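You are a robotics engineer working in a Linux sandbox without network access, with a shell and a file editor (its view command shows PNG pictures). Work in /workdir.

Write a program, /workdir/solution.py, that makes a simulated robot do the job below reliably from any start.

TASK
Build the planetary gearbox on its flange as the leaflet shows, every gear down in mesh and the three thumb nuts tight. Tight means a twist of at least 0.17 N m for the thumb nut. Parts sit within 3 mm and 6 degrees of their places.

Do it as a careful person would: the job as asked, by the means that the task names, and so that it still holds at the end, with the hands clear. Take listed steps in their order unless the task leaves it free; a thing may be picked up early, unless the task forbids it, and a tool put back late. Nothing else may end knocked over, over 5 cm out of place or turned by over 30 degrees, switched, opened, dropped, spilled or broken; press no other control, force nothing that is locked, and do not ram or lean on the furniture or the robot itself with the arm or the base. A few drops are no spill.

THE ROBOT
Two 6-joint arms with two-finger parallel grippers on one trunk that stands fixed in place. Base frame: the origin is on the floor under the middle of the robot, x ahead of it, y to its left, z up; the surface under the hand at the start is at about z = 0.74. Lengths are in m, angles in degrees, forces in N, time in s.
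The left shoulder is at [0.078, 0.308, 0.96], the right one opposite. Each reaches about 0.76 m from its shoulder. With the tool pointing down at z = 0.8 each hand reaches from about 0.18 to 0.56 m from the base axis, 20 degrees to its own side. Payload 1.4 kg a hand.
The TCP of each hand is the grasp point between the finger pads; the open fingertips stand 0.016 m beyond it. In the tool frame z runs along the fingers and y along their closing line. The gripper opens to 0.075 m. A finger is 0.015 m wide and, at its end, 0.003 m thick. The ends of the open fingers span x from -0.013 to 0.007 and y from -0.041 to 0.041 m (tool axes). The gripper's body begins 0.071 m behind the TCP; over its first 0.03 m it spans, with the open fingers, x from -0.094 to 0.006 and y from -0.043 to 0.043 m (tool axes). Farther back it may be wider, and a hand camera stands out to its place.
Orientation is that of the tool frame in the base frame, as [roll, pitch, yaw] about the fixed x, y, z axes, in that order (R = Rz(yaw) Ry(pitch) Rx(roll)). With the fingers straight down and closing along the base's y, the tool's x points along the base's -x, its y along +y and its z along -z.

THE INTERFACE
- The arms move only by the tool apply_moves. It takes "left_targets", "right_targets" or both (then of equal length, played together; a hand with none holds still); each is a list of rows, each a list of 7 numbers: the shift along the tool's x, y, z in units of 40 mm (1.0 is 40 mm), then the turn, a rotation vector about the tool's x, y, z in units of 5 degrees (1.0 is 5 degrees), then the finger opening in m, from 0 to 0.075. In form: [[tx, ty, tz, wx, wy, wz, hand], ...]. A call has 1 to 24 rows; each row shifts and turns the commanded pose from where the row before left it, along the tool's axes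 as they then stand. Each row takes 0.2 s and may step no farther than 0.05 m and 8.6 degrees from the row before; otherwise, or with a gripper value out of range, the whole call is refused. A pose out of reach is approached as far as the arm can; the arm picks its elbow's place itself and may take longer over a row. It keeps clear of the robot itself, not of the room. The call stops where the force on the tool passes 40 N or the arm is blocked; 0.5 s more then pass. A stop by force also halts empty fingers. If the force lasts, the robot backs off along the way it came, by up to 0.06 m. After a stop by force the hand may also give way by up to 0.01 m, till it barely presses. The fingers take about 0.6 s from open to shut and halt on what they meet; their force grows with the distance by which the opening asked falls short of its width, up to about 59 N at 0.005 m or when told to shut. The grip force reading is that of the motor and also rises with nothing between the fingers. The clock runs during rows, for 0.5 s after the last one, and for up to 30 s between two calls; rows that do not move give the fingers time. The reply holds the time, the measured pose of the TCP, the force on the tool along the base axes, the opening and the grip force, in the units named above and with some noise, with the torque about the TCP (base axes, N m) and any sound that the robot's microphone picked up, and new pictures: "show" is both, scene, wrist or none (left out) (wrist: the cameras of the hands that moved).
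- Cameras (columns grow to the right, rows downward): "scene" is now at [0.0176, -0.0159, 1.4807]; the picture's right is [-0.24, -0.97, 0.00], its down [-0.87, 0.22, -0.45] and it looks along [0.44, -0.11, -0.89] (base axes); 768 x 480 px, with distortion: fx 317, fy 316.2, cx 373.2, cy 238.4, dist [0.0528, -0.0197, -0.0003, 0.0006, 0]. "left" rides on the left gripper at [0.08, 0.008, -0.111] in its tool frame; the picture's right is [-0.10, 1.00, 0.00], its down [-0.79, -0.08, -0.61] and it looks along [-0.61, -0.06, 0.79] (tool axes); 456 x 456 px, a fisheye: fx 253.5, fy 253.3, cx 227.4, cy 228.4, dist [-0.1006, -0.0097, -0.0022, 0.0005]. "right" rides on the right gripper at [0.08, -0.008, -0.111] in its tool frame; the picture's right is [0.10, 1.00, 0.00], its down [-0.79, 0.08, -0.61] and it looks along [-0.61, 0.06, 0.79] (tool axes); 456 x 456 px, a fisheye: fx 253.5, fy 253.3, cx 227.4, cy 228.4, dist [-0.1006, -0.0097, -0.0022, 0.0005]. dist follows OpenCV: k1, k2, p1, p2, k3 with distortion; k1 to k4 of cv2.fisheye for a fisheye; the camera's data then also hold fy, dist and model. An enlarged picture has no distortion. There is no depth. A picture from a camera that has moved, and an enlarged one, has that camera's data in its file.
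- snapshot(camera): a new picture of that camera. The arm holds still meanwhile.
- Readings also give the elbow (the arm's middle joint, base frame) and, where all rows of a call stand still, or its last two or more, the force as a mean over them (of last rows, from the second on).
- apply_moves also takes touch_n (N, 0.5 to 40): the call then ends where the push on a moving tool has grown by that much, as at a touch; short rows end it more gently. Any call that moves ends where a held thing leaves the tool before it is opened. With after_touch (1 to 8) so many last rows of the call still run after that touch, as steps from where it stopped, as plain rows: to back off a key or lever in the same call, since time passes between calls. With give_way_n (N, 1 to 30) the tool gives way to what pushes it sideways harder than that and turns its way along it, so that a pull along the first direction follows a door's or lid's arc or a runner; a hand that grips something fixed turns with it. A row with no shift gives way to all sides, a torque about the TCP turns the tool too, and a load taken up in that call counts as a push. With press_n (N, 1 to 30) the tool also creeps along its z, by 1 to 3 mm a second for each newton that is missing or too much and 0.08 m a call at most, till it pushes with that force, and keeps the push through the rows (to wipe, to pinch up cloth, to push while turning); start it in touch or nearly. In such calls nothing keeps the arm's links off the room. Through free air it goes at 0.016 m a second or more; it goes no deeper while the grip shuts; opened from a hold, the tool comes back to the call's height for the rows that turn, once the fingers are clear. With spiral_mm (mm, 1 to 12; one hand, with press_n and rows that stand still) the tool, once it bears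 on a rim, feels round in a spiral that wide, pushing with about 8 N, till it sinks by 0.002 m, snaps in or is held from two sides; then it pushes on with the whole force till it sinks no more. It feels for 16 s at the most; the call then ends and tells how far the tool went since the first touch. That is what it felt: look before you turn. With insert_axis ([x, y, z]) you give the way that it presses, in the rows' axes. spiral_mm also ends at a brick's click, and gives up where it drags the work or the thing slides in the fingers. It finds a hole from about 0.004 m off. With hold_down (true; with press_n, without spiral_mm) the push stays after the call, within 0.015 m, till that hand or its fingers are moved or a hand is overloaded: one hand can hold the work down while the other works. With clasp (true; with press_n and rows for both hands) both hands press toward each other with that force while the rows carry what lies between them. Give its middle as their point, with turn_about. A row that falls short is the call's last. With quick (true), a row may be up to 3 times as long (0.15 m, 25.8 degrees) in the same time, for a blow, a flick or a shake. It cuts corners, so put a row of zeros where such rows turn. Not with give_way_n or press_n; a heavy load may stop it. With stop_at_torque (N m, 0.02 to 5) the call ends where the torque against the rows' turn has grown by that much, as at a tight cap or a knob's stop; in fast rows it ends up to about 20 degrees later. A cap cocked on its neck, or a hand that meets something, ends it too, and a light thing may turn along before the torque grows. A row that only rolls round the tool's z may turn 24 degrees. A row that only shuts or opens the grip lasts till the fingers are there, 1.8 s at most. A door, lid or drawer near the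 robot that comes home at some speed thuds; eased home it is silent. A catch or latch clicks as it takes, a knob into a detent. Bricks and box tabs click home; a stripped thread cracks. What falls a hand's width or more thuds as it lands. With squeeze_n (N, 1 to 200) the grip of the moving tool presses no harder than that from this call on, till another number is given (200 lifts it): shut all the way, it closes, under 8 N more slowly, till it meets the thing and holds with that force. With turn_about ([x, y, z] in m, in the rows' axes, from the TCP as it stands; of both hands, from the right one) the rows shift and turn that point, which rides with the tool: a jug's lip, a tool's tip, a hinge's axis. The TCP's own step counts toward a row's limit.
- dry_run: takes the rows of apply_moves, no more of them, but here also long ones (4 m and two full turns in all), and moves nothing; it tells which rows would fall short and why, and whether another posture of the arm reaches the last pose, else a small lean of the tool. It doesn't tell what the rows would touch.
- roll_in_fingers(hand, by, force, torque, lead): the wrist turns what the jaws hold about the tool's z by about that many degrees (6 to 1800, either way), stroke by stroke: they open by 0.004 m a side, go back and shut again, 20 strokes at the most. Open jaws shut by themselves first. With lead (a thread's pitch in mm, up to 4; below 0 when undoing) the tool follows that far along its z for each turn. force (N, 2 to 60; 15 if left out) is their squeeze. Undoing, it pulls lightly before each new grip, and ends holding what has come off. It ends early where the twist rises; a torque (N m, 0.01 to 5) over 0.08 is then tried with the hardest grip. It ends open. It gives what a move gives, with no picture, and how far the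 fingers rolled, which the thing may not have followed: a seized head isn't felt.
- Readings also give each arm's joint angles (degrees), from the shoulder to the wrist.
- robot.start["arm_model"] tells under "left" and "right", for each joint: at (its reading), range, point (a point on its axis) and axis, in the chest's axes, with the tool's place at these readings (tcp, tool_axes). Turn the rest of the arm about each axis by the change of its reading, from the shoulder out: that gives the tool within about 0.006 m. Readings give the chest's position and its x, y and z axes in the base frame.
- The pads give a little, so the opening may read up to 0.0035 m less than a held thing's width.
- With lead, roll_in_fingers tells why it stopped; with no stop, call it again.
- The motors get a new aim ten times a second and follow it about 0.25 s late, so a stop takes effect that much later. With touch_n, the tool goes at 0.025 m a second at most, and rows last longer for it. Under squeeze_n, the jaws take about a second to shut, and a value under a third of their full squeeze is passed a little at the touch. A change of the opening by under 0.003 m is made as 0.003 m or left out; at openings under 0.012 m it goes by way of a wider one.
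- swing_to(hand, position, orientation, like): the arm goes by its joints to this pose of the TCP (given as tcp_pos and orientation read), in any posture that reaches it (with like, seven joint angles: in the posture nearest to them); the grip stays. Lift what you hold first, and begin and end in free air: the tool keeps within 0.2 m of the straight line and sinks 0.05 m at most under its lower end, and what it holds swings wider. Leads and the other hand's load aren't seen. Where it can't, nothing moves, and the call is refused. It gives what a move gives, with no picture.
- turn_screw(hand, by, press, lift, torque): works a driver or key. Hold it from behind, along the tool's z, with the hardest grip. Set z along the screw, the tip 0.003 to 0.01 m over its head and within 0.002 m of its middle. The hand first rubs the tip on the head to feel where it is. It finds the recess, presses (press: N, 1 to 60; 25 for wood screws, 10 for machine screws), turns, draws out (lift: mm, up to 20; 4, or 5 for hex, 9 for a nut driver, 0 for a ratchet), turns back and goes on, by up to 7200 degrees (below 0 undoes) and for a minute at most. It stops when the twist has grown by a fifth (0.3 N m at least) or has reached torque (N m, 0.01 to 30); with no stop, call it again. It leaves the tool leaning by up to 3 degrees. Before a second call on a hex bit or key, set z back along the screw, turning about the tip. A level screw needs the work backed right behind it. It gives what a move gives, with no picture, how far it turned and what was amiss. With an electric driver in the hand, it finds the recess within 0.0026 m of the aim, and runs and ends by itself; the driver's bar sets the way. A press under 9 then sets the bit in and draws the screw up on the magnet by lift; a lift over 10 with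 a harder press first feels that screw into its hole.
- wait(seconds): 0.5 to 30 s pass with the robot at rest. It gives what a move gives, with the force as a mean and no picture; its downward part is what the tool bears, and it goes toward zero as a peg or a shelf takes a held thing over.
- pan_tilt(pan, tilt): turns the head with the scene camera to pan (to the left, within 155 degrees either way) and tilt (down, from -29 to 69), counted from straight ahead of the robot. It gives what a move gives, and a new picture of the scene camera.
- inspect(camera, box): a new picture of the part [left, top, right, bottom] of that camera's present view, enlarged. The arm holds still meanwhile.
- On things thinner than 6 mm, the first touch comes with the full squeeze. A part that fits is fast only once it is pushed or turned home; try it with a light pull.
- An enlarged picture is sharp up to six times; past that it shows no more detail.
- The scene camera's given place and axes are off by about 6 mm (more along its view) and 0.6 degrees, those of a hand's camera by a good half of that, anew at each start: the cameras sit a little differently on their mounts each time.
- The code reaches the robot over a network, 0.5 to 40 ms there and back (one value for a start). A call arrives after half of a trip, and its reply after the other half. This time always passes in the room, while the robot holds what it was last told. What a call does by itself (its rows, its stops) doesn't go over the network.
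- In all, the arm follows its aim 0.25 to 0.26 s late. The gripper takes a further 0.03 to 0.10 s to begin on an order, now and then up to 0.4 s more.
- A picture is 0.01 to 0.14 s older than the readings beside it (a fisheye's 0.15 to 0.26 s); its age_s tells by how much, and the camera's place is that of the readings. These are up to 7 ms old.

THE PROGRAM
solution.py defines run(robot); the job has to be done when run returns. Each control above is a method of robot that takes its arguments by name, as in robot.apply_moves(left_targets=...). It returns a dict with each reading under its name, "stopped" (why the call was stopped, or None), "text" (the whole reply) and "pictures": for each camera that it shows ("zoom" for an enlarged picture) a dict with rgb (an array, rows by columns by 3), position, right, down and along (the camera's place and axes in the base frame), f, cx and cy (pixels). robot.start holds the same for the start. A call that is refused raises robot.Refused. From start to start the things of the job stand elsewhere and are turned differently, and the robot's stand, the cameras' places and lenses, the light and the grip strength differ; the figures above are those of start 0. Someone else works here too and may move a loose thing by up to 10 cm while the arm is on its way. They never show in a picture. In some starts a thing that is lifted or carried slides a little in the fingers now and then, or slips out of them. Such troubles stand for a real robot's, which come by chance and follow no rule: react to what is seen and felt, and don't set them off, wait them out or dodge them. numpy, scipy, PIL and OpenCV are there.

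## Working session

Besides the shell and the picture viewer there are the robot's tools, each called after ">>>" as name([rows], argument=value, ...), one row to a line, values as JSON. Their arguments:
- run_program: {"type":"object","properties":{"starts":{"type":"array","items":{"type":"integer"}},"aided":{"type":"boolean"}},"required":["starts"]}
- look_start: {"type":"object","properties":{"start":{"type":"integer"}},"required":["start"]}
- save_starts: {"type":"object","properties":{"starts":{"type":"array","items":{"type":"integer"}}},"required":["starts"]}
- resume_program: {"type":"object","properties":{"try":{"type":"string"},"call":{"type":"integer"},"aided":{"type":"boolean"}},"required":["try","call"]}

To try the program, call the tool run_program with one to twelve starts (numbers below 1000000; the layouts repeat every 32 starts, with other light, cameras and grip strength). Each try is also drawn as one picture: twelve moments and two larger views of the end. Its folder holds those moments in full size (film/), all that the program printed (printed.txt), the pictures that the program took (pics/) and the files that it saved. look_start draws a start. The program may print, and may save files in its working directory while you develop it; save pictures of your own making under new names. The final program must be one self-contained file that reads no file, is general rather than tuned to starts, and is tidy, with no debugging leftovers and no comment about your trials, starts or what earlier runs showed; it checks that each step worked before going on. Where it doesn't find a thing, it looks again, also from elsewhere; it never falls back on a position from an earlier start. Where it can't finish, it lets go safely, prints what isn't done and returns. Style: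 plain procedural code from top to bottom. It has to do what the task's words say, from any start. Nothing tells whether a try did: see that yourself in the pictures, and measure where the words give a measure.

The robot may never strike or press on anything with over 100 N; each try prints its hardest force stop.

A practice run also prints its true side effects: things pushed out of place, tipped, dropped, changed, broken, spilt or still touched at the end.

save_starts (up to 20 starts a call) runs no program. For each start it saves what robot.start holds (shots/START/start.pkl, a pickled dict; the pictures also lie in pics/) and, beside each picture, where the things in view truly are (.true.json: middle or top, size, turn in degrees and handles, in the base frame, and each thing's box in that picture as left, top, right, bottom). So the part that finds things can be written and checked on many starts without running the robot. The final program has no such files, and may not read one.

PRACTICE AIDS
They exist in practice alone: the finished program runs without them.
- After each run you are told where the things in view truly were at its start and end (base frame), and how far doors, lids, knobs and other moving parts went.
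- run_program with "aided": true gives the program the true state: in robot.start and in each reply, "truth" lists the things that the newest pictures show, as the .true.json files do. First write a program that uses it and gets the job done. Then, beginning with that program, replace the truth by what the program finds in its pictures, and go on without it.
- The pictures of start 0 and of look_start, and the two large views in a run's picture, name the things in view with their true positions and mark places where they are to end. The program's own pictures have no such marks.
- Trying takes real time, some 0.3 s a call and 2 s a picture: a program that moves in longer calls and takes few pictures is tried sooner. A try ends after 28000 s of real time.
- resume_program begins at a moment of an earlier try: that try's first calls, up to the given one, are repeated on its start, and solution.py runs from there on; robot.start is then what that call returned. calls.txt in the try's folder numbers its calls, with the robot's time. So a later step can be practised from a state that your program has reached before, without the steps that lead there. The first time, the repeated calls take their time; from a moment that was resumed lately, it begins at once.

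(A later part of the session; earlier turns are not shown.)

```bash
cd /workdir && awk '$2>860 && $2<1015' runs/033_start22/calls.txt | awk '{printf "%s:%s:%s  ", $1,$2,$4} END{print ""}'; cat src/20_arm.py
```

```text
627:861.7:apply_moves  628:862.6:apply_moves  629:862.7:inspect  630:862.8:inspect  631:864.7:apply_moves  632:866.4:apply_moves  633:867.6:apply_moves  634:868.7:apply_moves  635:869.9:apply_moves  636:871.6:apply_moves  637:873.3:apply_moves  638:875.1:apply_moves  639:875.1:inspect  640:875.2:inspect  641:877.6:apply_moves  642:878.5:apply_moves  643:878.5:inspect  644:878.7:inspect  645:881.2:apply_moves  646:883.0:apply_moves  647:884.7:apply_moves  648:886.5:apply_moves  649:891.8:apply_moves  650:892.7:apply_moves  651:894.5:apply_moves  652:895.4:apply_moves  653:897.0:apply_moves  654:898.3:apply_moves  655:900.5:apply_moves  656:901.4:apply_moves  657:901.4:inspect  658:904.2:swing_to  659:909.8:apply_moves  660:911.0:apply_moves  661:911.7:swing_to  662:912.5:swing_to  663:914.6:apply_moves  664:915.5:apply_moves  665:916.3:swing_to  666:922.0:apply_moves  667:925.7:apply_moves  668:926.6:apply_moves  669:927.6:pan_tilt  670:927.7:inspect  671:927.8:inspect  672:927.8:inspect  673:927.9:inspect  674:927.9:inspect  675:928.0:inspect  676:932.1:swing_to  677:937.7:apply_moves  678:941.2:apply_moves  679:942.0:swing_to  680:942.7:swing_to  681:945.1:apply_moves  682:946.0:apply_moves  683:946.7:swing_to  684:952.2:apply_moves  685:955.7:apply_moves  686:956.7:apply_moves  687:957.7:pan_tilt  688:957.8:inspect  689:957.8:inspect  690:957.9:inspect  691:957.9:inspect  692:958.0:inspect  693:958.0:inspect  694:962.2:swing_to  695:967.8:apply_moves  696:971.4:apply_moves  697:972.1:swing_to  698:972.8:swing_to  699:975.2:apply_moves  700:976.2:apply_moves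  701:977.0:swing_to  702:982.4:apply_moves  703:986.0:apply_moves  704:986.9:apply_moves  705:987.9:pan_tilt  706:988.0:inspect  707:988.0:inspect  708:988.1:inspect  709:988.1:inspect  710:988.2:inspect  711:988.2:inspect  712:992.4:swing_to  713:998.0:apply_moves  714:1001.5:apply_moves  715:1002.2:swing_to  716:1003.0:swing_to  717:1005.3:apply_moves  718:1006.3:apply_moves  719:1007.0:swing_to  720:1012.5:apply_moves  


# ---------------------------------------------------------------- the arms: where they are

HANDS = ("left", "right")
JOINTS = [0, 1, 3, 4, 5, 6]
POINTING_DOWN = np.diag([-1.0, 1.0, -1.0])
OPEN, EMPTY = 75.0, 6.0
TABLE = 740.0
FELL_SHORT = "the arm fell short"
# The share of a motor's lag behind its aim by which the link in turn lags behind the motor's reading.
GIVE = np.array([0.3, 0.05, 0.04, 0.09, 0.14, 0.12])
# How far an aim must lead each joint to overcome its friction, upward and downward.
PLAY = np.array([[0.45, 1.2, 0.85, 0.85, 0.72, 0.8], [-0.45, -1.45, -1.2, -0.72, -0.72, -0.8]]) * DEG
STIFFNESS = np.array([80, 80, 80, 8, 8, 8]) * 1000.0  # N mm per radian
# What each arm learns from its pictures: six joint offsets, five sags, a shift of its foot, and how the landmark that it looks at is off.
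USUAL_ERRORS = np.r_[np.zeros(6), np.array([0.2, 0.9, 0.2, 1.4, 1.2]) * DEG, np.zeros(9)]
ERROR_SPREAD = np.r_[np.array([1.2, 1.5, 1.5, 2, 2, 2, 0.4, 0.5, 0.5, 0.7, 0.7]) * DEG, 8, 8, 1.5, 3, 3, 2.5, np.array([0.25, 0.25, 5]) * DEG]
arms = {}


def set_up_arm(robot, hand):
    start = robot.start
    model = start["arm_model"][hand]
    chest = np.array(start["chest position"]) * 1000
    tool = frame(np.array(model["tcp"]) * 1000 + chest, Rotation.from_matrix(np.array(model["tool_axes"]).T).as_matrix())
    arm = {"hand": hand, "side": 1 if hand == "left" else -1, "robot": robot, "tool": tool, "sent": tool,
           "at": np.array(model["at"])[JOINTS] * DEG, "limits": (np.array(model["range"])[JOINTS] + [1, -1]) * DEG,
           "points": np.array(model["point"])[JOINTS] * 1000 + chest, "axes": unit(np.array(model["axis"])[JOINTS]),
           "grip": OPEN, "lens": make_view(start["pictures"][hand]), "play": PLAY.copy(), "held": None, "parked": False, "calibrated": False,
           "errors": USUAL_ERRORS.copy(), "doubt": np.diag(ERROR_SPREAD ** 2), "landmark": None}
    arm["aim"], arm["stops"] = arm["at"].copy(), arm["limits"].copy()
    arm["mount"] = arm["given mount"] = inverse(tool) @ arm["lens"]["given"]
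    arms[hand] = arm
    take_readings(arm, start)


def chain(arm, q):
    """The tool's pose at the joint angles q, with each joint's point and axis."""
    R, p, points, axes = np.eye(3), np.zeros(3), [], []
    for point, axis, angle in zip(arm["points"], arm["axes"], q - arm["at"]):
        points.append(R @ point + p)
        axes.append(R @ axis)
        R = R @ turn(axis * angle)
        p = points[-1] - R @ point
    return frame(p, R) @ arm["tool"], np.array(points), np.array(axes)


def read_pose(arm, q):
    return chain(arm, q)[0]


def jacobian(arm, q, p=None):
    """How a frame at p (the TCP if left out) that rides with the tool moves with each joint."""
    T, points, axes = chain(arm, q)
    return np.vstack([np.cross(axes, (T[:3, 3] if p is None else p) - points).T, axes.T])


def error_terms(arm, q):
    """How each offset and each sag bends the joints at q."""
    T, points, axes = chain(arm, q)
    hand, loaded = apply(T, [-30, 0, -110]), [1, 1, 2, 3, 4]
    terms = np.eye(6, 11)
    terms[loaded, range(6, 11)] = np.cross(np.array([hand, points[2], hand, hand, hand]) - points[loaded], axes[loaded])[:, 2] / 300
    return terms


def true_pose(arm, q):
    return shifted(read_pose(arm, q + error_terms(arm, q) @ arm["errors"][:11]), arm["errors"][11:14])


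def tool_now(arm):
    return true_pose(arm, arm["now"])


def joints_for(arm, T, q, spare=2 * DEG):
    """Joint readings near q at which the tool truly is at T, or None where it can't get there with room to spare."""
    scale = np.array([1, 1, 1, 200, 200, 200.0])
    for _ in range(25):
        miss = difference(T, true_pose(arm, q)) * scale
        if norm(miss) < 0.03:
            return q if within_limits(arm, q, spare) else None
        J = jacobian(arm, q) * scale[:, None]
        step = np.linalg.solve(J.T @ J + 20 * np.eye(6), J.T @ miss)
        q = q + step * min(1, 0.5 / np.abs(step).max())
    return None


def clear_of_trunk(T):
    wrist, camera = apply(T, [(-44, 0, -132), (80, 0, -111)])
    return (wrist[0] > 246 or abs(wrist[1]) > 300) and (camera[0] > 195 or abs(camera[1]) > 400 or camera[2] > 1000)


def reachable(arm, T, spare=2 * DEG):
    """As joints_for, from the posture that the arm usually has there."""
    if not clear_of_trunk(T):
        return None
    way, side = bearing(arm, T[:3, 3]), arm["side"]
    return joints_for(arm, T, np.array([-side * way, 45 * DEG, 75 * DEG, 50 * DEG, 90 * DEG, side * wrap(heading_of(T) - way)]), spare)


def within_limits(arm, q, spare):
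    """Whether the readings q and the true angles both are within the joints' ranges, with the elbow well bent."""
    both, ranges = np.array([q, q + error_terms(arm, q) @ arm["errors"][:11]]), np.array([arm["stops"], arm["limits"]])
    return bool((both > ranges[..., 0] + spare).all() and (both < ranges[..., 1] - spare).all() and q[2] > 26 * DEG + spare)


def take_readings(arm, reply):
    """The joint readings are rounded coarsely, so they are sharpened with the reading of the tool's pose."""
    hand = arm["hand"]
    q = np.array(reply[hand + "_joint angles"])[JOINTS] * DEG
    T = frame(np.array(reply[hand + "_tcp_pos"]) * 1000, Rotation.from_euler("xyz", reply[hand + "_orientation"], degrees=True).as_matrix())
    weight = np.array([10, 10, 10, 2000, 2000, 2000])
    J = np.vstack([jacobian(arm, q) * weight[:, None], 2000 * np.eye(6)])
    arm["q"] = q + np.linalg.lstsq(J, np.r_[difference(T, read_pose(arm, q)) * weight, np.zeros(6)], rcond=None)[0]
    arm["now"] = arm["q"] - GIVE * (arm["aim"] - arm["q"]).clip(-6 * DEG, 6 * DEG)
    LOG.append(dict(kind="read", hand=hand, q=q, T=T))  #DBG
    arm["width"] = reply[hand + "_width"] * 1000
    arm["squeeze"] = reply[hand + "_finger_force"]
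    arm["force"] = np.array(reply.get(hand + "_mean force", reply[hand + "_wrist_force"]))  #DBG
    arm["moment"] = np.array(reply[hand + "_moment"])
    arm["t"] = reply["t"]  #DBG


def tool_pose(p, yaw, lean=0.0):
    """The tool pointing down at p, its camera looking toward yaw, its tips swung forward by lean."""
    return frame(p, turn((0, 0, yaw)) @ turn((0, -lean, 0)) @ POINTING_DOWN)


def heading_of(T):
    return np.arctan2(-T[0, 1], T[1, 1])


def bearing(arm, p):
    return np.arctan2(p[1] - arm["points"][0][1], p[0] - arm["points"][0][0])


def distance_from(arm, p):
    return norm(p[..., :2] - arm["points"][0][:2])


def nearest_arm(p):
    return min(arms.values(), key=lambda arm: distance_from(arm, p))


def out_from(arm, radius, angle, z):
    return arm["points"][0] * [1, 1, 0] + polar(radius, angle, z)


# ---------------------------------------------------------------- the arms: moving them against their friction

def send(arm, aims, grip=None, **options):
    """Plays joint aims as rows. Returns why the robot stopped, or None."""
    arm["grip"] = arm["grip"] if grip is None else float(np.clip(grip, 0, OPEN))
    path = [arm["aim"]]
    for q in aims:
        d, last = difference(read_pose(arm, q), read_pose(arm, path[-1])), path[-1]
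        count = int(max(norm(d[:3]) / 45, norm(d[3:]) / (8 * DEG))) + 1
        path += [last + (q - last) * k / count for k in range(1, count + 1)]
    for first in range(1, len(path), 24):
        rows, piece = [], path[first:first + 24]
        for q in piece:
            T = read_pose(arm, q)
            step = inverse(arm["sent"]) @ T
            rows.append([*map(float, step[:3, 3] / 40), *map(float, turn_vector(step[:3, :3]) / (5 * DEG)), arm["grip"] / 1000])
            arm["sent"] = T
        reply = arm["robot"].apply_moves(**{arm["hand"] + "_targets": rows}, **options)
        arm["aim"] = piece[-1].copy()
        take_readings(arm, reply)
        trace_move(arm, piece, reply)  #DBG
        reached = min(range(first, first + len(piece)), key=lambda row: norm(path[row] - arm["q"])) if reply["stopped"] else len(path) + 1
        arm["a moment ago"] = path[np.clip(reached - 2, 0, len(path) - 1)]
        if reply["stopped"]:
            regain_aim(arm)
            return reply["stopped"]
    return None


def regain_aim(arm):
    """After a call that moved the aim by itself, sets it to where the arm stands."""
    arm["aim"] = arm["q"].copy()
    arm["sent"] = read_pose(arm, arm["aim"])
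    angles = Rotation.from_matrix(arm["sent"][:3, :3]).as_euler("xyz", degrees=True)
    try:
        reply = arm["robot"].swing_to(hand=arm["hand"], position=(arm["sent"][:3, 3] / 1000).tolist(), orientation=angles.tolist(),
                                      like=np.insert(arm["aim"] / DEG, 2, 0).tolist())
    except arm["robot"].Refused:
        trace("STOP swing refused")  #DBG
        reply = arm["robot"].wait(seconds=0.5)
    take_readings(arm, reply)


def resting_aim(arm, q):
    return q + arm["play"].mean(0)


def leading_aim(arm, q, way):
    return q + np.where(way > 0, arm["play"][0], np.where(way < 0, arm["play"][1], arm["play"].mean(0)))


def relax(arm, rows=2, grip=None):
    """Sets the aim to the middle of each joint's play, where the joints neither creep nor push."""
    return send(arm, [resting_aim(arm, arm["now"])] * rows, grip)


def drive(arm, path, grip=None, hold=2, free=True, press=0.0):
    """Follows a path of joint angles, with the aim leading each joint by its play. In free air it learns that play.

    With press it also bears down with so many newtons."""
    marks, way, ways = arm["now"].copy(), np.zeros(6), []
    for q in path:
        moved = np.where(way * (q - marks) > 0, way, np.sign(q - marks) * (np.abs(q - marks) > 0.15 * DEG))
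        marks, way = np.where(moved != 0, q, marks), np.where(moved != 0, moved, way)
        ways.append(way)
    begin = arm["now"]
    loaded = lambda q: q - press * jacobian(arm, q)[2] / STIFFNESS
    aims = [leading_aim(arm, loaded(q), w) for q, w in zip(path, ways[1:] + ways[-1:])]
    stopped = send(arm, [resting_aim(arm, loaded(begin)) / 2 + leading_aim(arm, loaded(begin), ways[0]) / 2] + aims + aims[-1:] * hold, grip)
    if free and hold and not stopped:
        lag = arm["aim"] - arm["q"]
        held_up = np.abs(lag) > 2.4 * np.abs(PLAY).max(0) + 0.9 * DEG
        if held_up.any():
            trace("STOP fell short", lag / DEG, arm["q"] / DEG)  #DBG
            at_stop = held_up[:, None] & (np.abs(arm["limits"] - arm["q"][:, None]) < 11 * DEG) & (np.outer(lag, [-1, 1]) > 0)
            arm["stops"] = np.where(at_stop, arm["q"][:, None], arm["stops"])
            regain_aim(arm)
            return FELL_SHORT
        recent = (path[-1] - ([begin] + path)[-min(4, len(path) + 1)]) * way > 0.5 * DEG
        for joint in np.flatnonzero(recent):
            side = int(way[joint] < 0)
            play = np.clip(arm["aim"][joint] - arm["now"][joint], *np.sort(PLAY[side, joint] * np.array([-0.2, 2.0])))
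            arm["play"][side, joint] += 0.3 * (play - arm["play"][side, joint])
    return stopped


def eased(count):
    """Shares of a way that begins and ends gently, for about so many full steps."""
    speeds = np.minimum(np.minimum(np.arange(1, count + 3), np.arange(count + 2, 0, -1)), 3.0)
    return np.cumsum(speeds) / speeds.sum()


def straight_path(arm, A, B, q, step=12.0):
    """Joint angles that take the tool straight from A to B, or None."""
    d, path = difference(B, A), []
    for share in eased(int(max(norm(d[:3]) / step, norm(d[3:]) / (5 * DEG)))):
        q = joints_for(arm, nudged(A, d * share), q)
        if q is None:
            return None
        path.append(q)
    return path


def joint_path(arm, a, b):
    d = difference(read_pose(arm, b), read_pose(arm, a))
    count = max(norm(d[:3]) / 35, norm(d[3:]) / (6.5 * DEG), np.abs(b - a).max() / (8 * DEG))
    return [a + (b - a) * share for share in eased(int(count))]


def go_straight(arm, T, step=12.0, grip=None, hold=2, free=True):
    """Returns whether the tool could go the whole way."""
    path = straight_path(arm, tool_now(arm), T, arm["now"], step)
    return path is not None and not drive(arm, path, grip, hold, free)


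SMALL_STEP_NOISE = np.array([0.1, 0.28, 0.28, 0.1, 0.06, 0.06]) * DEG
CHOICES = [np.array([k >> j & 1 for j in range(6)], bool) for k in range(64)]


def trim_joints(arm, change):
    """Small changes are made by a short kick of the aim, larger ones by a step."""
    kick = (np.abs(change) < 0.45 * DEG) & (SMALL_STEP_NOISE < 0.2 * DEG)
    rest = resting_aim(arm, arm["now"] + change)
    step = leading_aim(arm, arm["now"] + change, change)
    kicked = rest + np.sign(change) * np.array([0.8, 0, 0, 1.1, 0.95, 1.05]) * DEG + change * [1.1, 0, 0, 1.6, 1.8, 1.7]
    steps = [np.where(kick, rest, step)] * (0 if (kick | (change == 0)).all() else 3)
    send(arm, steps + [np.where(kick, kicked, step), rest, rest])


def settle(arm, T, point, tolerance, last_joint=None):
    """Trims the joints till a point of the tool is where T puts it, within the allowed shifts and turns.

    What last_joint would have to do for that is left for later. Returns how many trims it took."""
    for trims in range(8):
        here, there = tool_now(arm) @ frame(point), T @ frame(point)
        miss = difference(there, here) / tolerance
        J = jacobian(arm, arm["now"], here[:3, 3]) / tolerance[:, None]
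        if last_joint is not None:
            across = np.eye(6) - np.outer(unit(J[:, last_joint]), unit(J[:, last_joint]))
            miss, J = across @ miss, across @ J
        options = []
        for chosen in CHOICES:
            if last_joint is None or not chosen[last_joint]:
                change = np.zeros(6)
                change[chosen] = np.linalg.lstsq(J[:, chosen], miss, rcond=None)[0]
                noise = (SMALL_STEP_NOISE + 0.12 * np.abs(change).clip(0, DEG)) * chosen * norm(J.T)
                options.append((norm(miss - J @ change) ** 2 + 0.7 * norm(noise) ** 2, change))
        cost, change = min(options, key=lambda option: option[0])
        if norm(miss) < 1 or cost > norm(miss) ** 2 - 0.35:
            break
        before = arm["now"]  #DBG
        trim_joints(arm, change)
        LOG.append(dict(kind="trim", want=change, got=arm["now"] - before, hand=arm["hand"], tag=CUR["tag"]))  #DBG
    trace("   settled", trims, miss * tolerance / SC)  #DBG
    return trims
```

```bash
cd /workdir && cat src/70_handle.py
```

```text
# ---------------------------------------------------------------- taking, moving and putting down

def allowed(across, height, tilt, yaw):
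    return np.array([across, across, height, tilt * DEG, tilt * DEG, yaw * DEG])


def set_grip(arm, opening):
    """Moves the fingers and waits till they are still."""
    relax(arm, 5, opening)
    for _ in range(3):
        if abs(arm["width"] - opening) < 1.5 or (opening == 0 and arm["squeeze"] > 25):
            break
        relax(arm, 3)


def rise(arm, height):
    for share in (1, 0.7, 0.4, 0.2):
        if go_straight(arm, shifted(tool_now(arm), share * height * UP), 9):
            break
    relax(arm)


def forget(thing):
    """Notes that a part has to be looked for anew, first round where it was last."""
    for arm in arms.values():
        if arm["held"] is thing:
            thing["T"], arm["held"] = true_pose(arm, arm["a moment ago"]) @ arm["hold"], None
    if thing["kind"] != "flange":
        things[:] = [other for other in things if other is not thing]
        work["lost"].append(thing)
        scene["empty"] += [(thing["kind"], middle_of(thing))] * (thing["where"] in ("table", "work"))


def lose(thing, why):
    forget(thing)
    raise RuntimeError(f"the {thing['kind']} {why}")


def stands(thing):
    return thing["where"] == "table" and tilt_of(thing["T"]) < DEG


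def turned_over(kind, T):
    return T @ frame(2 * WAIST[kind] * UP, np.diag([1, -1, -1]))


def fit_closely(view, kind, T, radius, bodies):
    """Fits a part that lies about at T, trying it with either face up, turned about its axis and tipped a little."""
    group, loose, waist, fits = [(SHAPES[kind], np.eye(4))], allowed(8, 5, 10, 10), frame(WAIST[kind] * UP), []
    for U, handicap in ((T, 0), (turned_over(kind, T), 0.02))[:1 if kind == "planet" else 2]:
        poses = spun(U, PERIOD.get(kind, 0) / 2 * DEG, min(7.5 * DEG, 3.5 / SIZE[kind]))
        U = search([view], group, poses, disc_of_shifts(radius, 2), 2, loose, bodies, 4)[0]
        for tip in [np.zeros(3)] + [polar(12 * DEG, way) for way in np.arange(4) * 90 * DEG]:
            V = U @ waist @ frame(R=turn(tip)) @ inverse(waist)
            V, support, _ = refine([view], group, V, V, loose, bodies, 2.5)
            fits.append(((support - handicap - 0.35) * len(visible_edges(view, group, V, bodies)[0]) ** 0.5, V))
    U = max(fits, key=lambda fit: fit[0])[1]
    U, support, _ = refine([view], group, U, U, loose, bodies)
    return (turned_over(kind, U) if kind == "planet" and U[2, 2] < -0.1 else U), support


def find_loose(arm, thing):
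    """Measures a thing that is not held, whether it stands on the table or not. Returns its pose as the hand sees it."""
    kind = thing["kind"]
    if stands(thing):
        view = locate(arm, thing, 8 if arm["landmark"] is thing else 14) or locate(arm, thing, 35)
        if view is None:
            lose(thing, "is not where it was")
        # A ring's two faces can only be told apart from above.
        if kind not in ("flange", "planet", "red") and (kind != "ring" or tool_now(arm)[2, 2] < -np.cos(22 * DEG)):
            faces = (view["seen at"], turned_over(kind, view["seen at"]))
            up, down = (refine([view], group_of(thing), U, U, allowed(3, 3, 2, 5), neighbours(thing))[1] for U in faces)
            trace("FACE", up, down)  #DBG
            if down > up + (-0.06 if kind in ("nut", "bush") else 0.04):
                thing["T"] = resting_pose(kind, thing["T"][:3, 3], turned_over(kind, thing["T"])[:3, :3])
                raise RuntimeError(f"the {kind} lies upside down")
        return level(view["seen at"]) @ frame((view["seen at"][2, 3] - TABLE) * UP)
    view = look(arm, middle_of(thing), max(SIZE[kind], HEIGHT[kind] * 0.6) + 14)
    T, support = fit_closely(view, kind, thing["T"], 12, neighbours(thing))
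    period = PERIOD.get(kind, 0.01) * DEG
    T = T @ upright(yaw=round(yaw_of(inverse(T) @ thing["T"]) / period) * period)
    trace("find", thing["kind"], support, difference(T, thing["T"]) / SC, "tilt", tilt_of(T) / DEG)  #DBG
    trace_fit(view, group_of(thing), T, neighbours(thing), support, "find")  #DBG
    if support < LEAST_SUPPORT:
        lose(thing, "is not where it was")
    thing["T"] = T
    return T


def above(arm, T, thing, gap):
    """The pose T raised till the fingertips are gap higher than a thing's top, or as far as the arm can."""
    top = apply(thing["T"], SHAPES[thing["kind"]]["skin"])[:, 2].max()
    lift = top + gap - apply(T, PAD)[2]
    for inward in range(0, 100, 10):
        U = shifted(T, lift * UP - polar(inward, bearing(arm, T[:3, 3])))
        if reachable(arm, U) is not None:
            return U
    raise RuntimeError(f"the {thing['kind']} is out of reach")


def close_on(arm, thing, G):
    """Brings the open fingers round a thing at the grip G and shuts them."""
    kind = thing["kind"]
    roomy = clearance(thing["T"] @ G, opening_for(kind, 8, G), obstacles(thing["T"][:3, 3])) > 5
    opening = opening_for(kind, 8 if roomy else min(5, room_round(thing)), G)
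    travel(arm, above(arm, thing["T"] @ G, thing, 12), opening)
    tilt = tilt_of(thing["T"])
    seen_at = find_loose(arm, thing)
    if abs(tilt_of(seen_at) - tilt) > 20 * DEG:
        raise RuntimeError(f"the {kind} lies otherwise than it seemed")
    T = seen_at @ G
    if norm((T - tool_now(arm))[:2, 3]) > 2.5:
        go_straight(arm, above(arm, T, thing, 7), 8)
    high = 0.0
    for _ in range(2):
        # Far out, the shoulder's friction can hold the hand up by some millimetres.
        if not go_straight(arm, shifted(T, -0.7 * min(high, 10) * UP), 6):
            raise RuntimeError(f"the hand could not get down to the {kind}")
        relax(arm)
        high = tool_now(arm)[2, 3] - T[2, 3]
        if high < 5:
            break
    if high < 8:
        settle(arm, T, PAD, allowed(1.8, 1.1, 1.2, 3))
    if tool_now(arm)[2, 3] - T[2, 3] > 4:
        raise RuntimeError(f"the fingers landed on something by the {kind}")
    set_grip(arm, 0)
    trace("grip", kind, "width", arm["width"], "squeeze", arm["squeeze"], difference(tool_now(arm), T) / SC)  #DBG
    if abs(arm["width"] - width_at(kind, G)) > 4:
        set_grip(arm, max(opening, min(OPEN, arm["width"] + 6)))
        raise RuntimeError(f"the fingers did not close on the {kind}")
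    return seen_at


def take(arm, thing, G):
    seen_at = close_on(arm, thing, G)
    # The pads draw the part to the middle between them and set it parallel to them.
    off = inverse(tool_now(arm)) @ seen_at @ G
    arm["hold"] = frame((off[0, 3], 0, off[2, 3]), turn((0, turn_vector(off[:3, :3])[1], 0))) @ inverse(G)
    height = max(30, STUD_TOP + 8 - apply(seen_at, SHAPES[thing["kind"]]["skin"])[:, 2].min() + TABLE) if thing["where"] == "work" else 30
    arm["held"], arm["landmark"], thing["where"] = thing, None, "hand"
    rise(arm, height)
    check_hold(arm)


def check_grip(arm):
    if arm["width"] < EMPTY:
        lose(arm["held"], "slipped out of the fingers")


def check_hold(arm):
    """Measures how the held part sits in the fingers. Returns whether it could be made out."""
    check_grip(arm)
    thing, tool = arm["held"], tool_now(arm)
    kind = thing["kind"]
    thing["T"] = before = tool @ arm["hold"]
    view = look(arm, middle_of(thing), max(SIZE[kind], HEIGHT[kind] * 0.6) + 6)
    view = dict(view, blockers=view["blockers"][:1])
    others = neighbours(thing)
    poses = spun(before, 2 * DEG, 2 * DEG)
    T, support, _ = search([view], group_of(thing), poses, disc_of_shifts(2.5, 0.8), 0.8, allowed(2, 2, 2, 4), others, tries=2)
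    if support < LEAST_SUPPORT + 0.15:
        pivot = tool @ frame(PAD - 5 * UP)
        swung = [pivot @ frame(R=turn((0, a, 0))) @ inverse(pivot) @ before for a in np.arange(-20, 21, 5) * DEG]
        poses = [V for U in swung for V in spun(U, 10 * DEG * (kind in PERIOD), 5 * DEG)]
        wide = search([view], group_of(thing), poses, disc_of_shifts(8, 1.6, (-6, -3, 0, 3)), 1.6, allowed(4, 3, 4, 5), others, tries=4)
        T, support = wide[:2] if wide[1] > support + 0.03 else (T, support)
    if kind not in PERIOD:
        T = T @ upright(yaw=yaw_of(inverse(T) @ before))
    trace("hold", kind, "sup", support, "change", difference(T, before) / SC, "tilt", tilt_of(T) / DEG)  #DBG
    trace_fit(view, group_of(thing), T, others, support, "hold")  #DBG
    if support > LEAST_SUPPORT - 0.1:
        thing["T"], arm["hold"] = T, inverse(tool) @ T
    return support > LEAST_SUPPORT - 0.1


def lower(arm, T, stride, swing=None, entry=np.inf):
    """Lowers the hand toward T stride by stride, pressing lightly where it is held up. Returns how far above T it ends.

    With swing it also wiggles the held part there, round in a circle and so far about its axis; less so at the entry's height."""
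    stuck = 0
    while True:
        check_grip(arm)
        left = tool_now(arm)[2, 3] - T[2, 3]
        if left < 0.5 or (left < 2.3 and stuck) or stuck >= (2 if swing is None else 3 if left > entry - 2 else 5):
            return left
        goal = shifted(T, max(left - (min(5 + stuck, 7) if stuck else stride), -3.5) * UP)
        path = straight_path(arm, shifted(T, left * UP), goal, arm["now"], 4)
        if path and stuck > 1:
            for a in np.arange(10) * 45 * DEG:
                d = np.r_[polar(1.0, a), 0, 0, swing * np.sin(a)] * stuck * (a < 400 * DEG)
                q = joints_for(arm, nudged(goal @ arm["hold"], d) @ inverse(arm["hold"]), path[-1])
                path += [] if q is None else [q, q]
        if path is None or drive(arm, path, free=False):
            raise RuntimeError("the hand was stopped on its way down")
        gained = left - (tool_now(arm)[2, 3] - T[2, 3])
        stuck = stuck + 1 if gained < 0.45 * min(stride, left + 1, 5) else 0
        trace("   lower", "left", float(left - gained), "stuck", stuck, difference(tool_now(arm) @ arm["hold"], T @ arm["hold"])[[0, 1, 3, 4, 5]] / SC[[0, 1, 3, 4, 5]], "F", arm["force"])  #DBG


def let_go(arm, where, room):
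    thing = arm["held"]
    thing["T"], thing["where"], arm["held"] = tool_now(arm) @ arm["hold"], where, None
    set_grip(arm, opening_for(thing["kind"], room))
    return thing


def put_down(arm, S):
    kind = arm["held"]["kind"]
    travel(arm, shifted(S @ inverse(arm["hold"]), 22 * UP))
    known = check_hold(arm)
    T = S @ inverse(arm["hold"])
    if reachable(arm, T) is None or lowest(T, arm["width"]) < 0.5:
        underside = apply(arm["held"]["T"], SHAPES[kind]["skin"])[:, 2].min()
        T = shifted(tool_now(arm), -min(lowest(tool_now(arm), arm["width"]) - 1, underside - TABLE) * UP)
    go_straight(arm, shifted(T, (9 if known else 18) * UP), 6)
    lower(arm, shifted(T, -10 * UP), 6)
    relax(arm)
    thing = let_go(arm, "table", 6)
    thing["T"] = level(S) if tilt_of(S) < LEEWAY[kind] * DEG else S
    rise(arm, HEIGHT[kind] - GRIP[kind][2] + 20)
    find_loose(arm, thing)


def set_aside(arm):
    """Puts what the hand holds down at a free place, upright if the hand can lean that far."""
    thing = arm["held"]
    check_hold(arm)
    G = inverse(arm["hold"])
    lean = np.arctan2(-G[2, 0], -G[2, 2])
    for share in (1, 0.5, 0):
        for _, p in free_places(thing):
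            points = obstacles(p)
            for twist in np.array([0, 30, -30, 60, -60, 90, -90]) * DEG:
                S = resting_pose(thing["kind"], p, (tool_pose(p, bearing(arm, p) + twist, share * lean) @ arm["hold"])[:3, :3])
                T = shifted(S @ G, np.clip(2 - lowest(S @ G, OPEN), 0, 5) * UP)
                if pose_cost(arm, T, opening_for(thing["kind"], 6), points, {}) < 10 and can_work_at(arm, T, 30):
                    return put_down(arm, S)
    raise RuntimeError(f"no free place was found for the {thing['kind']}")


def look_first(arm, thing, G):
    travel(arm, above(arm, thing["T"] @ G, thing, 35), OPEN)
    find_loose(arm, thing)


def plan_shift(thing, hands):
    seats = [(cost, upright(*p, yaw + yaw_of(thing["T"]))) for cost, p in free_places(thing) for yaw in np.arange(0, 360, 30) * DEG]
    plan = tilt_of(thing["T"]) < 15 * DEG and plan_transfer(thing, seats, MOVING_LEANS, False, hands)
    for brush in (0, 1, 5, 9):
        plan = plan or plan_righting(thing, hands, brush)
    return plan


def shift_thing(thing):
    """Moves a thing to a free place from which it can better be built in, or first a part that keeps the hand from it."""
    p = middle_of(thing)
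    arm = nearest_arm(p)
    under_camera = p - polar(150 * (distance_from(arm, p) > 600), bearing(arm, p))
    close = [other for other in things if stands(other) and other["kind"] in STEPS and other is not thing
             and distance_to_way(middle_of(other), p, under_camera) < SIZE[other["kind"]] + SIZE[thing["kind"]] + 16]
    for moved in [thing] + close:
        plan = plan_shift(moved, HANDS)
        if plan:
            look_first(plan[0], moved, plan[1])
            plan = plan_shift(moved, [plan[0]["hand"]])
        if plan:
            break
    else:
        lose(thing, "can't be got at")
    thing, (arm, G, S) = moved, plan
    trace("SHIFT", thing["kind"], arm["hand"], thing["T"][:2, 3], "to", S[:2, 3], "lean", tilt_of(G @ frame(R=POINTING_DOWN)) / DEG, "tilt", tilt_of(thing["T"]) / DEG, "to", tilt_of(S) / DEG)  #DBG
    take(arm, thing, G)
    put_down(arm, S)
    thing["moves"] += 1


def draw_flange():
    """Draws the flange over the table to the work spot by its foremost stud."""
    flange, options, known = the("flange")[0], [], {}
    way, points = (work["spot"] - flange["T"][:3, 3]), obstacles(flange["T"][:3, 3])
    for arm in arms.values():
        for G, lean in grips("flange", MOVING_LEANS, False):
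            G = shifted(G, STAGE_HEIGHT * len(the("ring", "stack")) * UP + HEIGHT["cover"] / 2 * len(the("cover", "stack")) * UP)
            T = flange["T"] @ G
            ahead = unit(way[:2]) @ unit((apply(T, PAD) - flange["T"][:3, 3])[:2])
            cost = pose_cost(arm, T, opening_for("flange", 8), points, known) + 6 * (1 - ahead) + (lean / (30 * DEG)) ** 2 + whim()
            options.append((cost + 2 * (1 - abs(np.cos(heading_of(T) - np.arctan2(way[1], way[0])))), arm["hand"], G))
    for cost, hand, G in sorted(options, key=lambda option: option[0]):
        arm = arms[hand]
        if cost == np.inf:
            raise RuntimeError("the flange is out of reach")
        if can_work_at(arm, flange["T"] @ G, 90) and reachable(arm, shifted(flange["T"] @ G, unit(way) * min(norm(way), 90))) is not None:
            break
    trace("DRAW", hand, flange["T"][:2, 3], "to", work["spot"][:2], "lean", tilt_of(G @ frame(R=POINTING_DOWN)) / DEG)  #DBG
    close_on(arm, flange, G)
    held_at = tool_now(arm)
    for _ in range(int(norm(way) / 30) + 3):
        way, begin = work["spot"] - flange["T"][:3, 3], tool_now(arm)
        stud = apply(begin, PAD) - flange["T"][:3, 3]
        if (norm(way) < 22 and handy(flange["T"][:3, 3], 5)) or abs(way[:2] @ unit(stud[:2])) < 4:
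            break
        goal = frame(np.r_[begin[:2, 3] + (unit(way) * min(norm(way), 40))[:2], held_at[2, 3]], held_at[:3, :3])
        arrived = pull_to(arm, goal)
        move_thing(flange, shifted(flange["T"], (tool_now(arm) - begin)[:3, 3] * [1, 1, 0]))
        fit_drawn_flange(arm, flange)
        if not arrived:
            break
    relax(arm, 4)
    regain_aim(arm)
    set_grip(arm, opening_for("flange", 8))
    rise(arm, STUD_TOP - GRIP["flange"][1] + 15)
    set_landmark(arm, flange, 8, 10 * DEG)
    find_loose(arm, flange)


def pull_to(arm, T):
    """Moves toward T against a load, letting the aim run ahead of the joints by as much as it takes. Returns whether it got there."""
    most, distances = np.array([5, 6, 8, 20, 20, 10]) * DEG, [np.inf] * 10
    for _ in range(18):
        left = difference(T, tool_now(arm))
        distances.append(norm(left[:2]))
        if distances[-1] < 4:
            return True
        if distances[-11] - distances[-1] < 2:
            break
        left[:2] *= min(1, 9 / norm(left[:2]))
        q = joints_for(arm, nudged(tool_now(arm), left), arm["now"])
        if q is None:
            break
        aim = arm["now"] + (arm["aim"] + q - 2 * arm["now"]).clip(-most, most)
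        if not clear_of_trunk(shifted(read_pose(arm, aim), [10, 0, 0])):
            break
        if send(arm, [(aim + arm["aim"]) / 2, aim, aim]):
            raise RuntimeError("the flange would not slide")
        trace("   pull", difference(T, tool_now(arm)) / SC, "lead", (arm["aim"] - arm["now"]) / DEG)  #DBG
    return False


def fit_drawn_flange(arm, flange):
    view = look(arm, middle_of(flange), 90)
    stud = frame(apply(tool_now(arm), PAD))
    swung = [U @ inverse(stud) @ flange["T"] for U in spun(stud, 55 * DEG, 3.5 * DEG)]
    T, support, _ = search([view], group_of(flange), swung, disc_of_shifts(24, 3.5), 3.5, allowed(20, 4, 3, 20))
    trace("drawn", support, T[:3, 3], "tilt", tilt_of(T) / DEG)  #DBG
    trace_fit(view, group_of(flange), T, [], support)  #DBG
    if support > 0.45:
        move_thing(flange, level(T))
```

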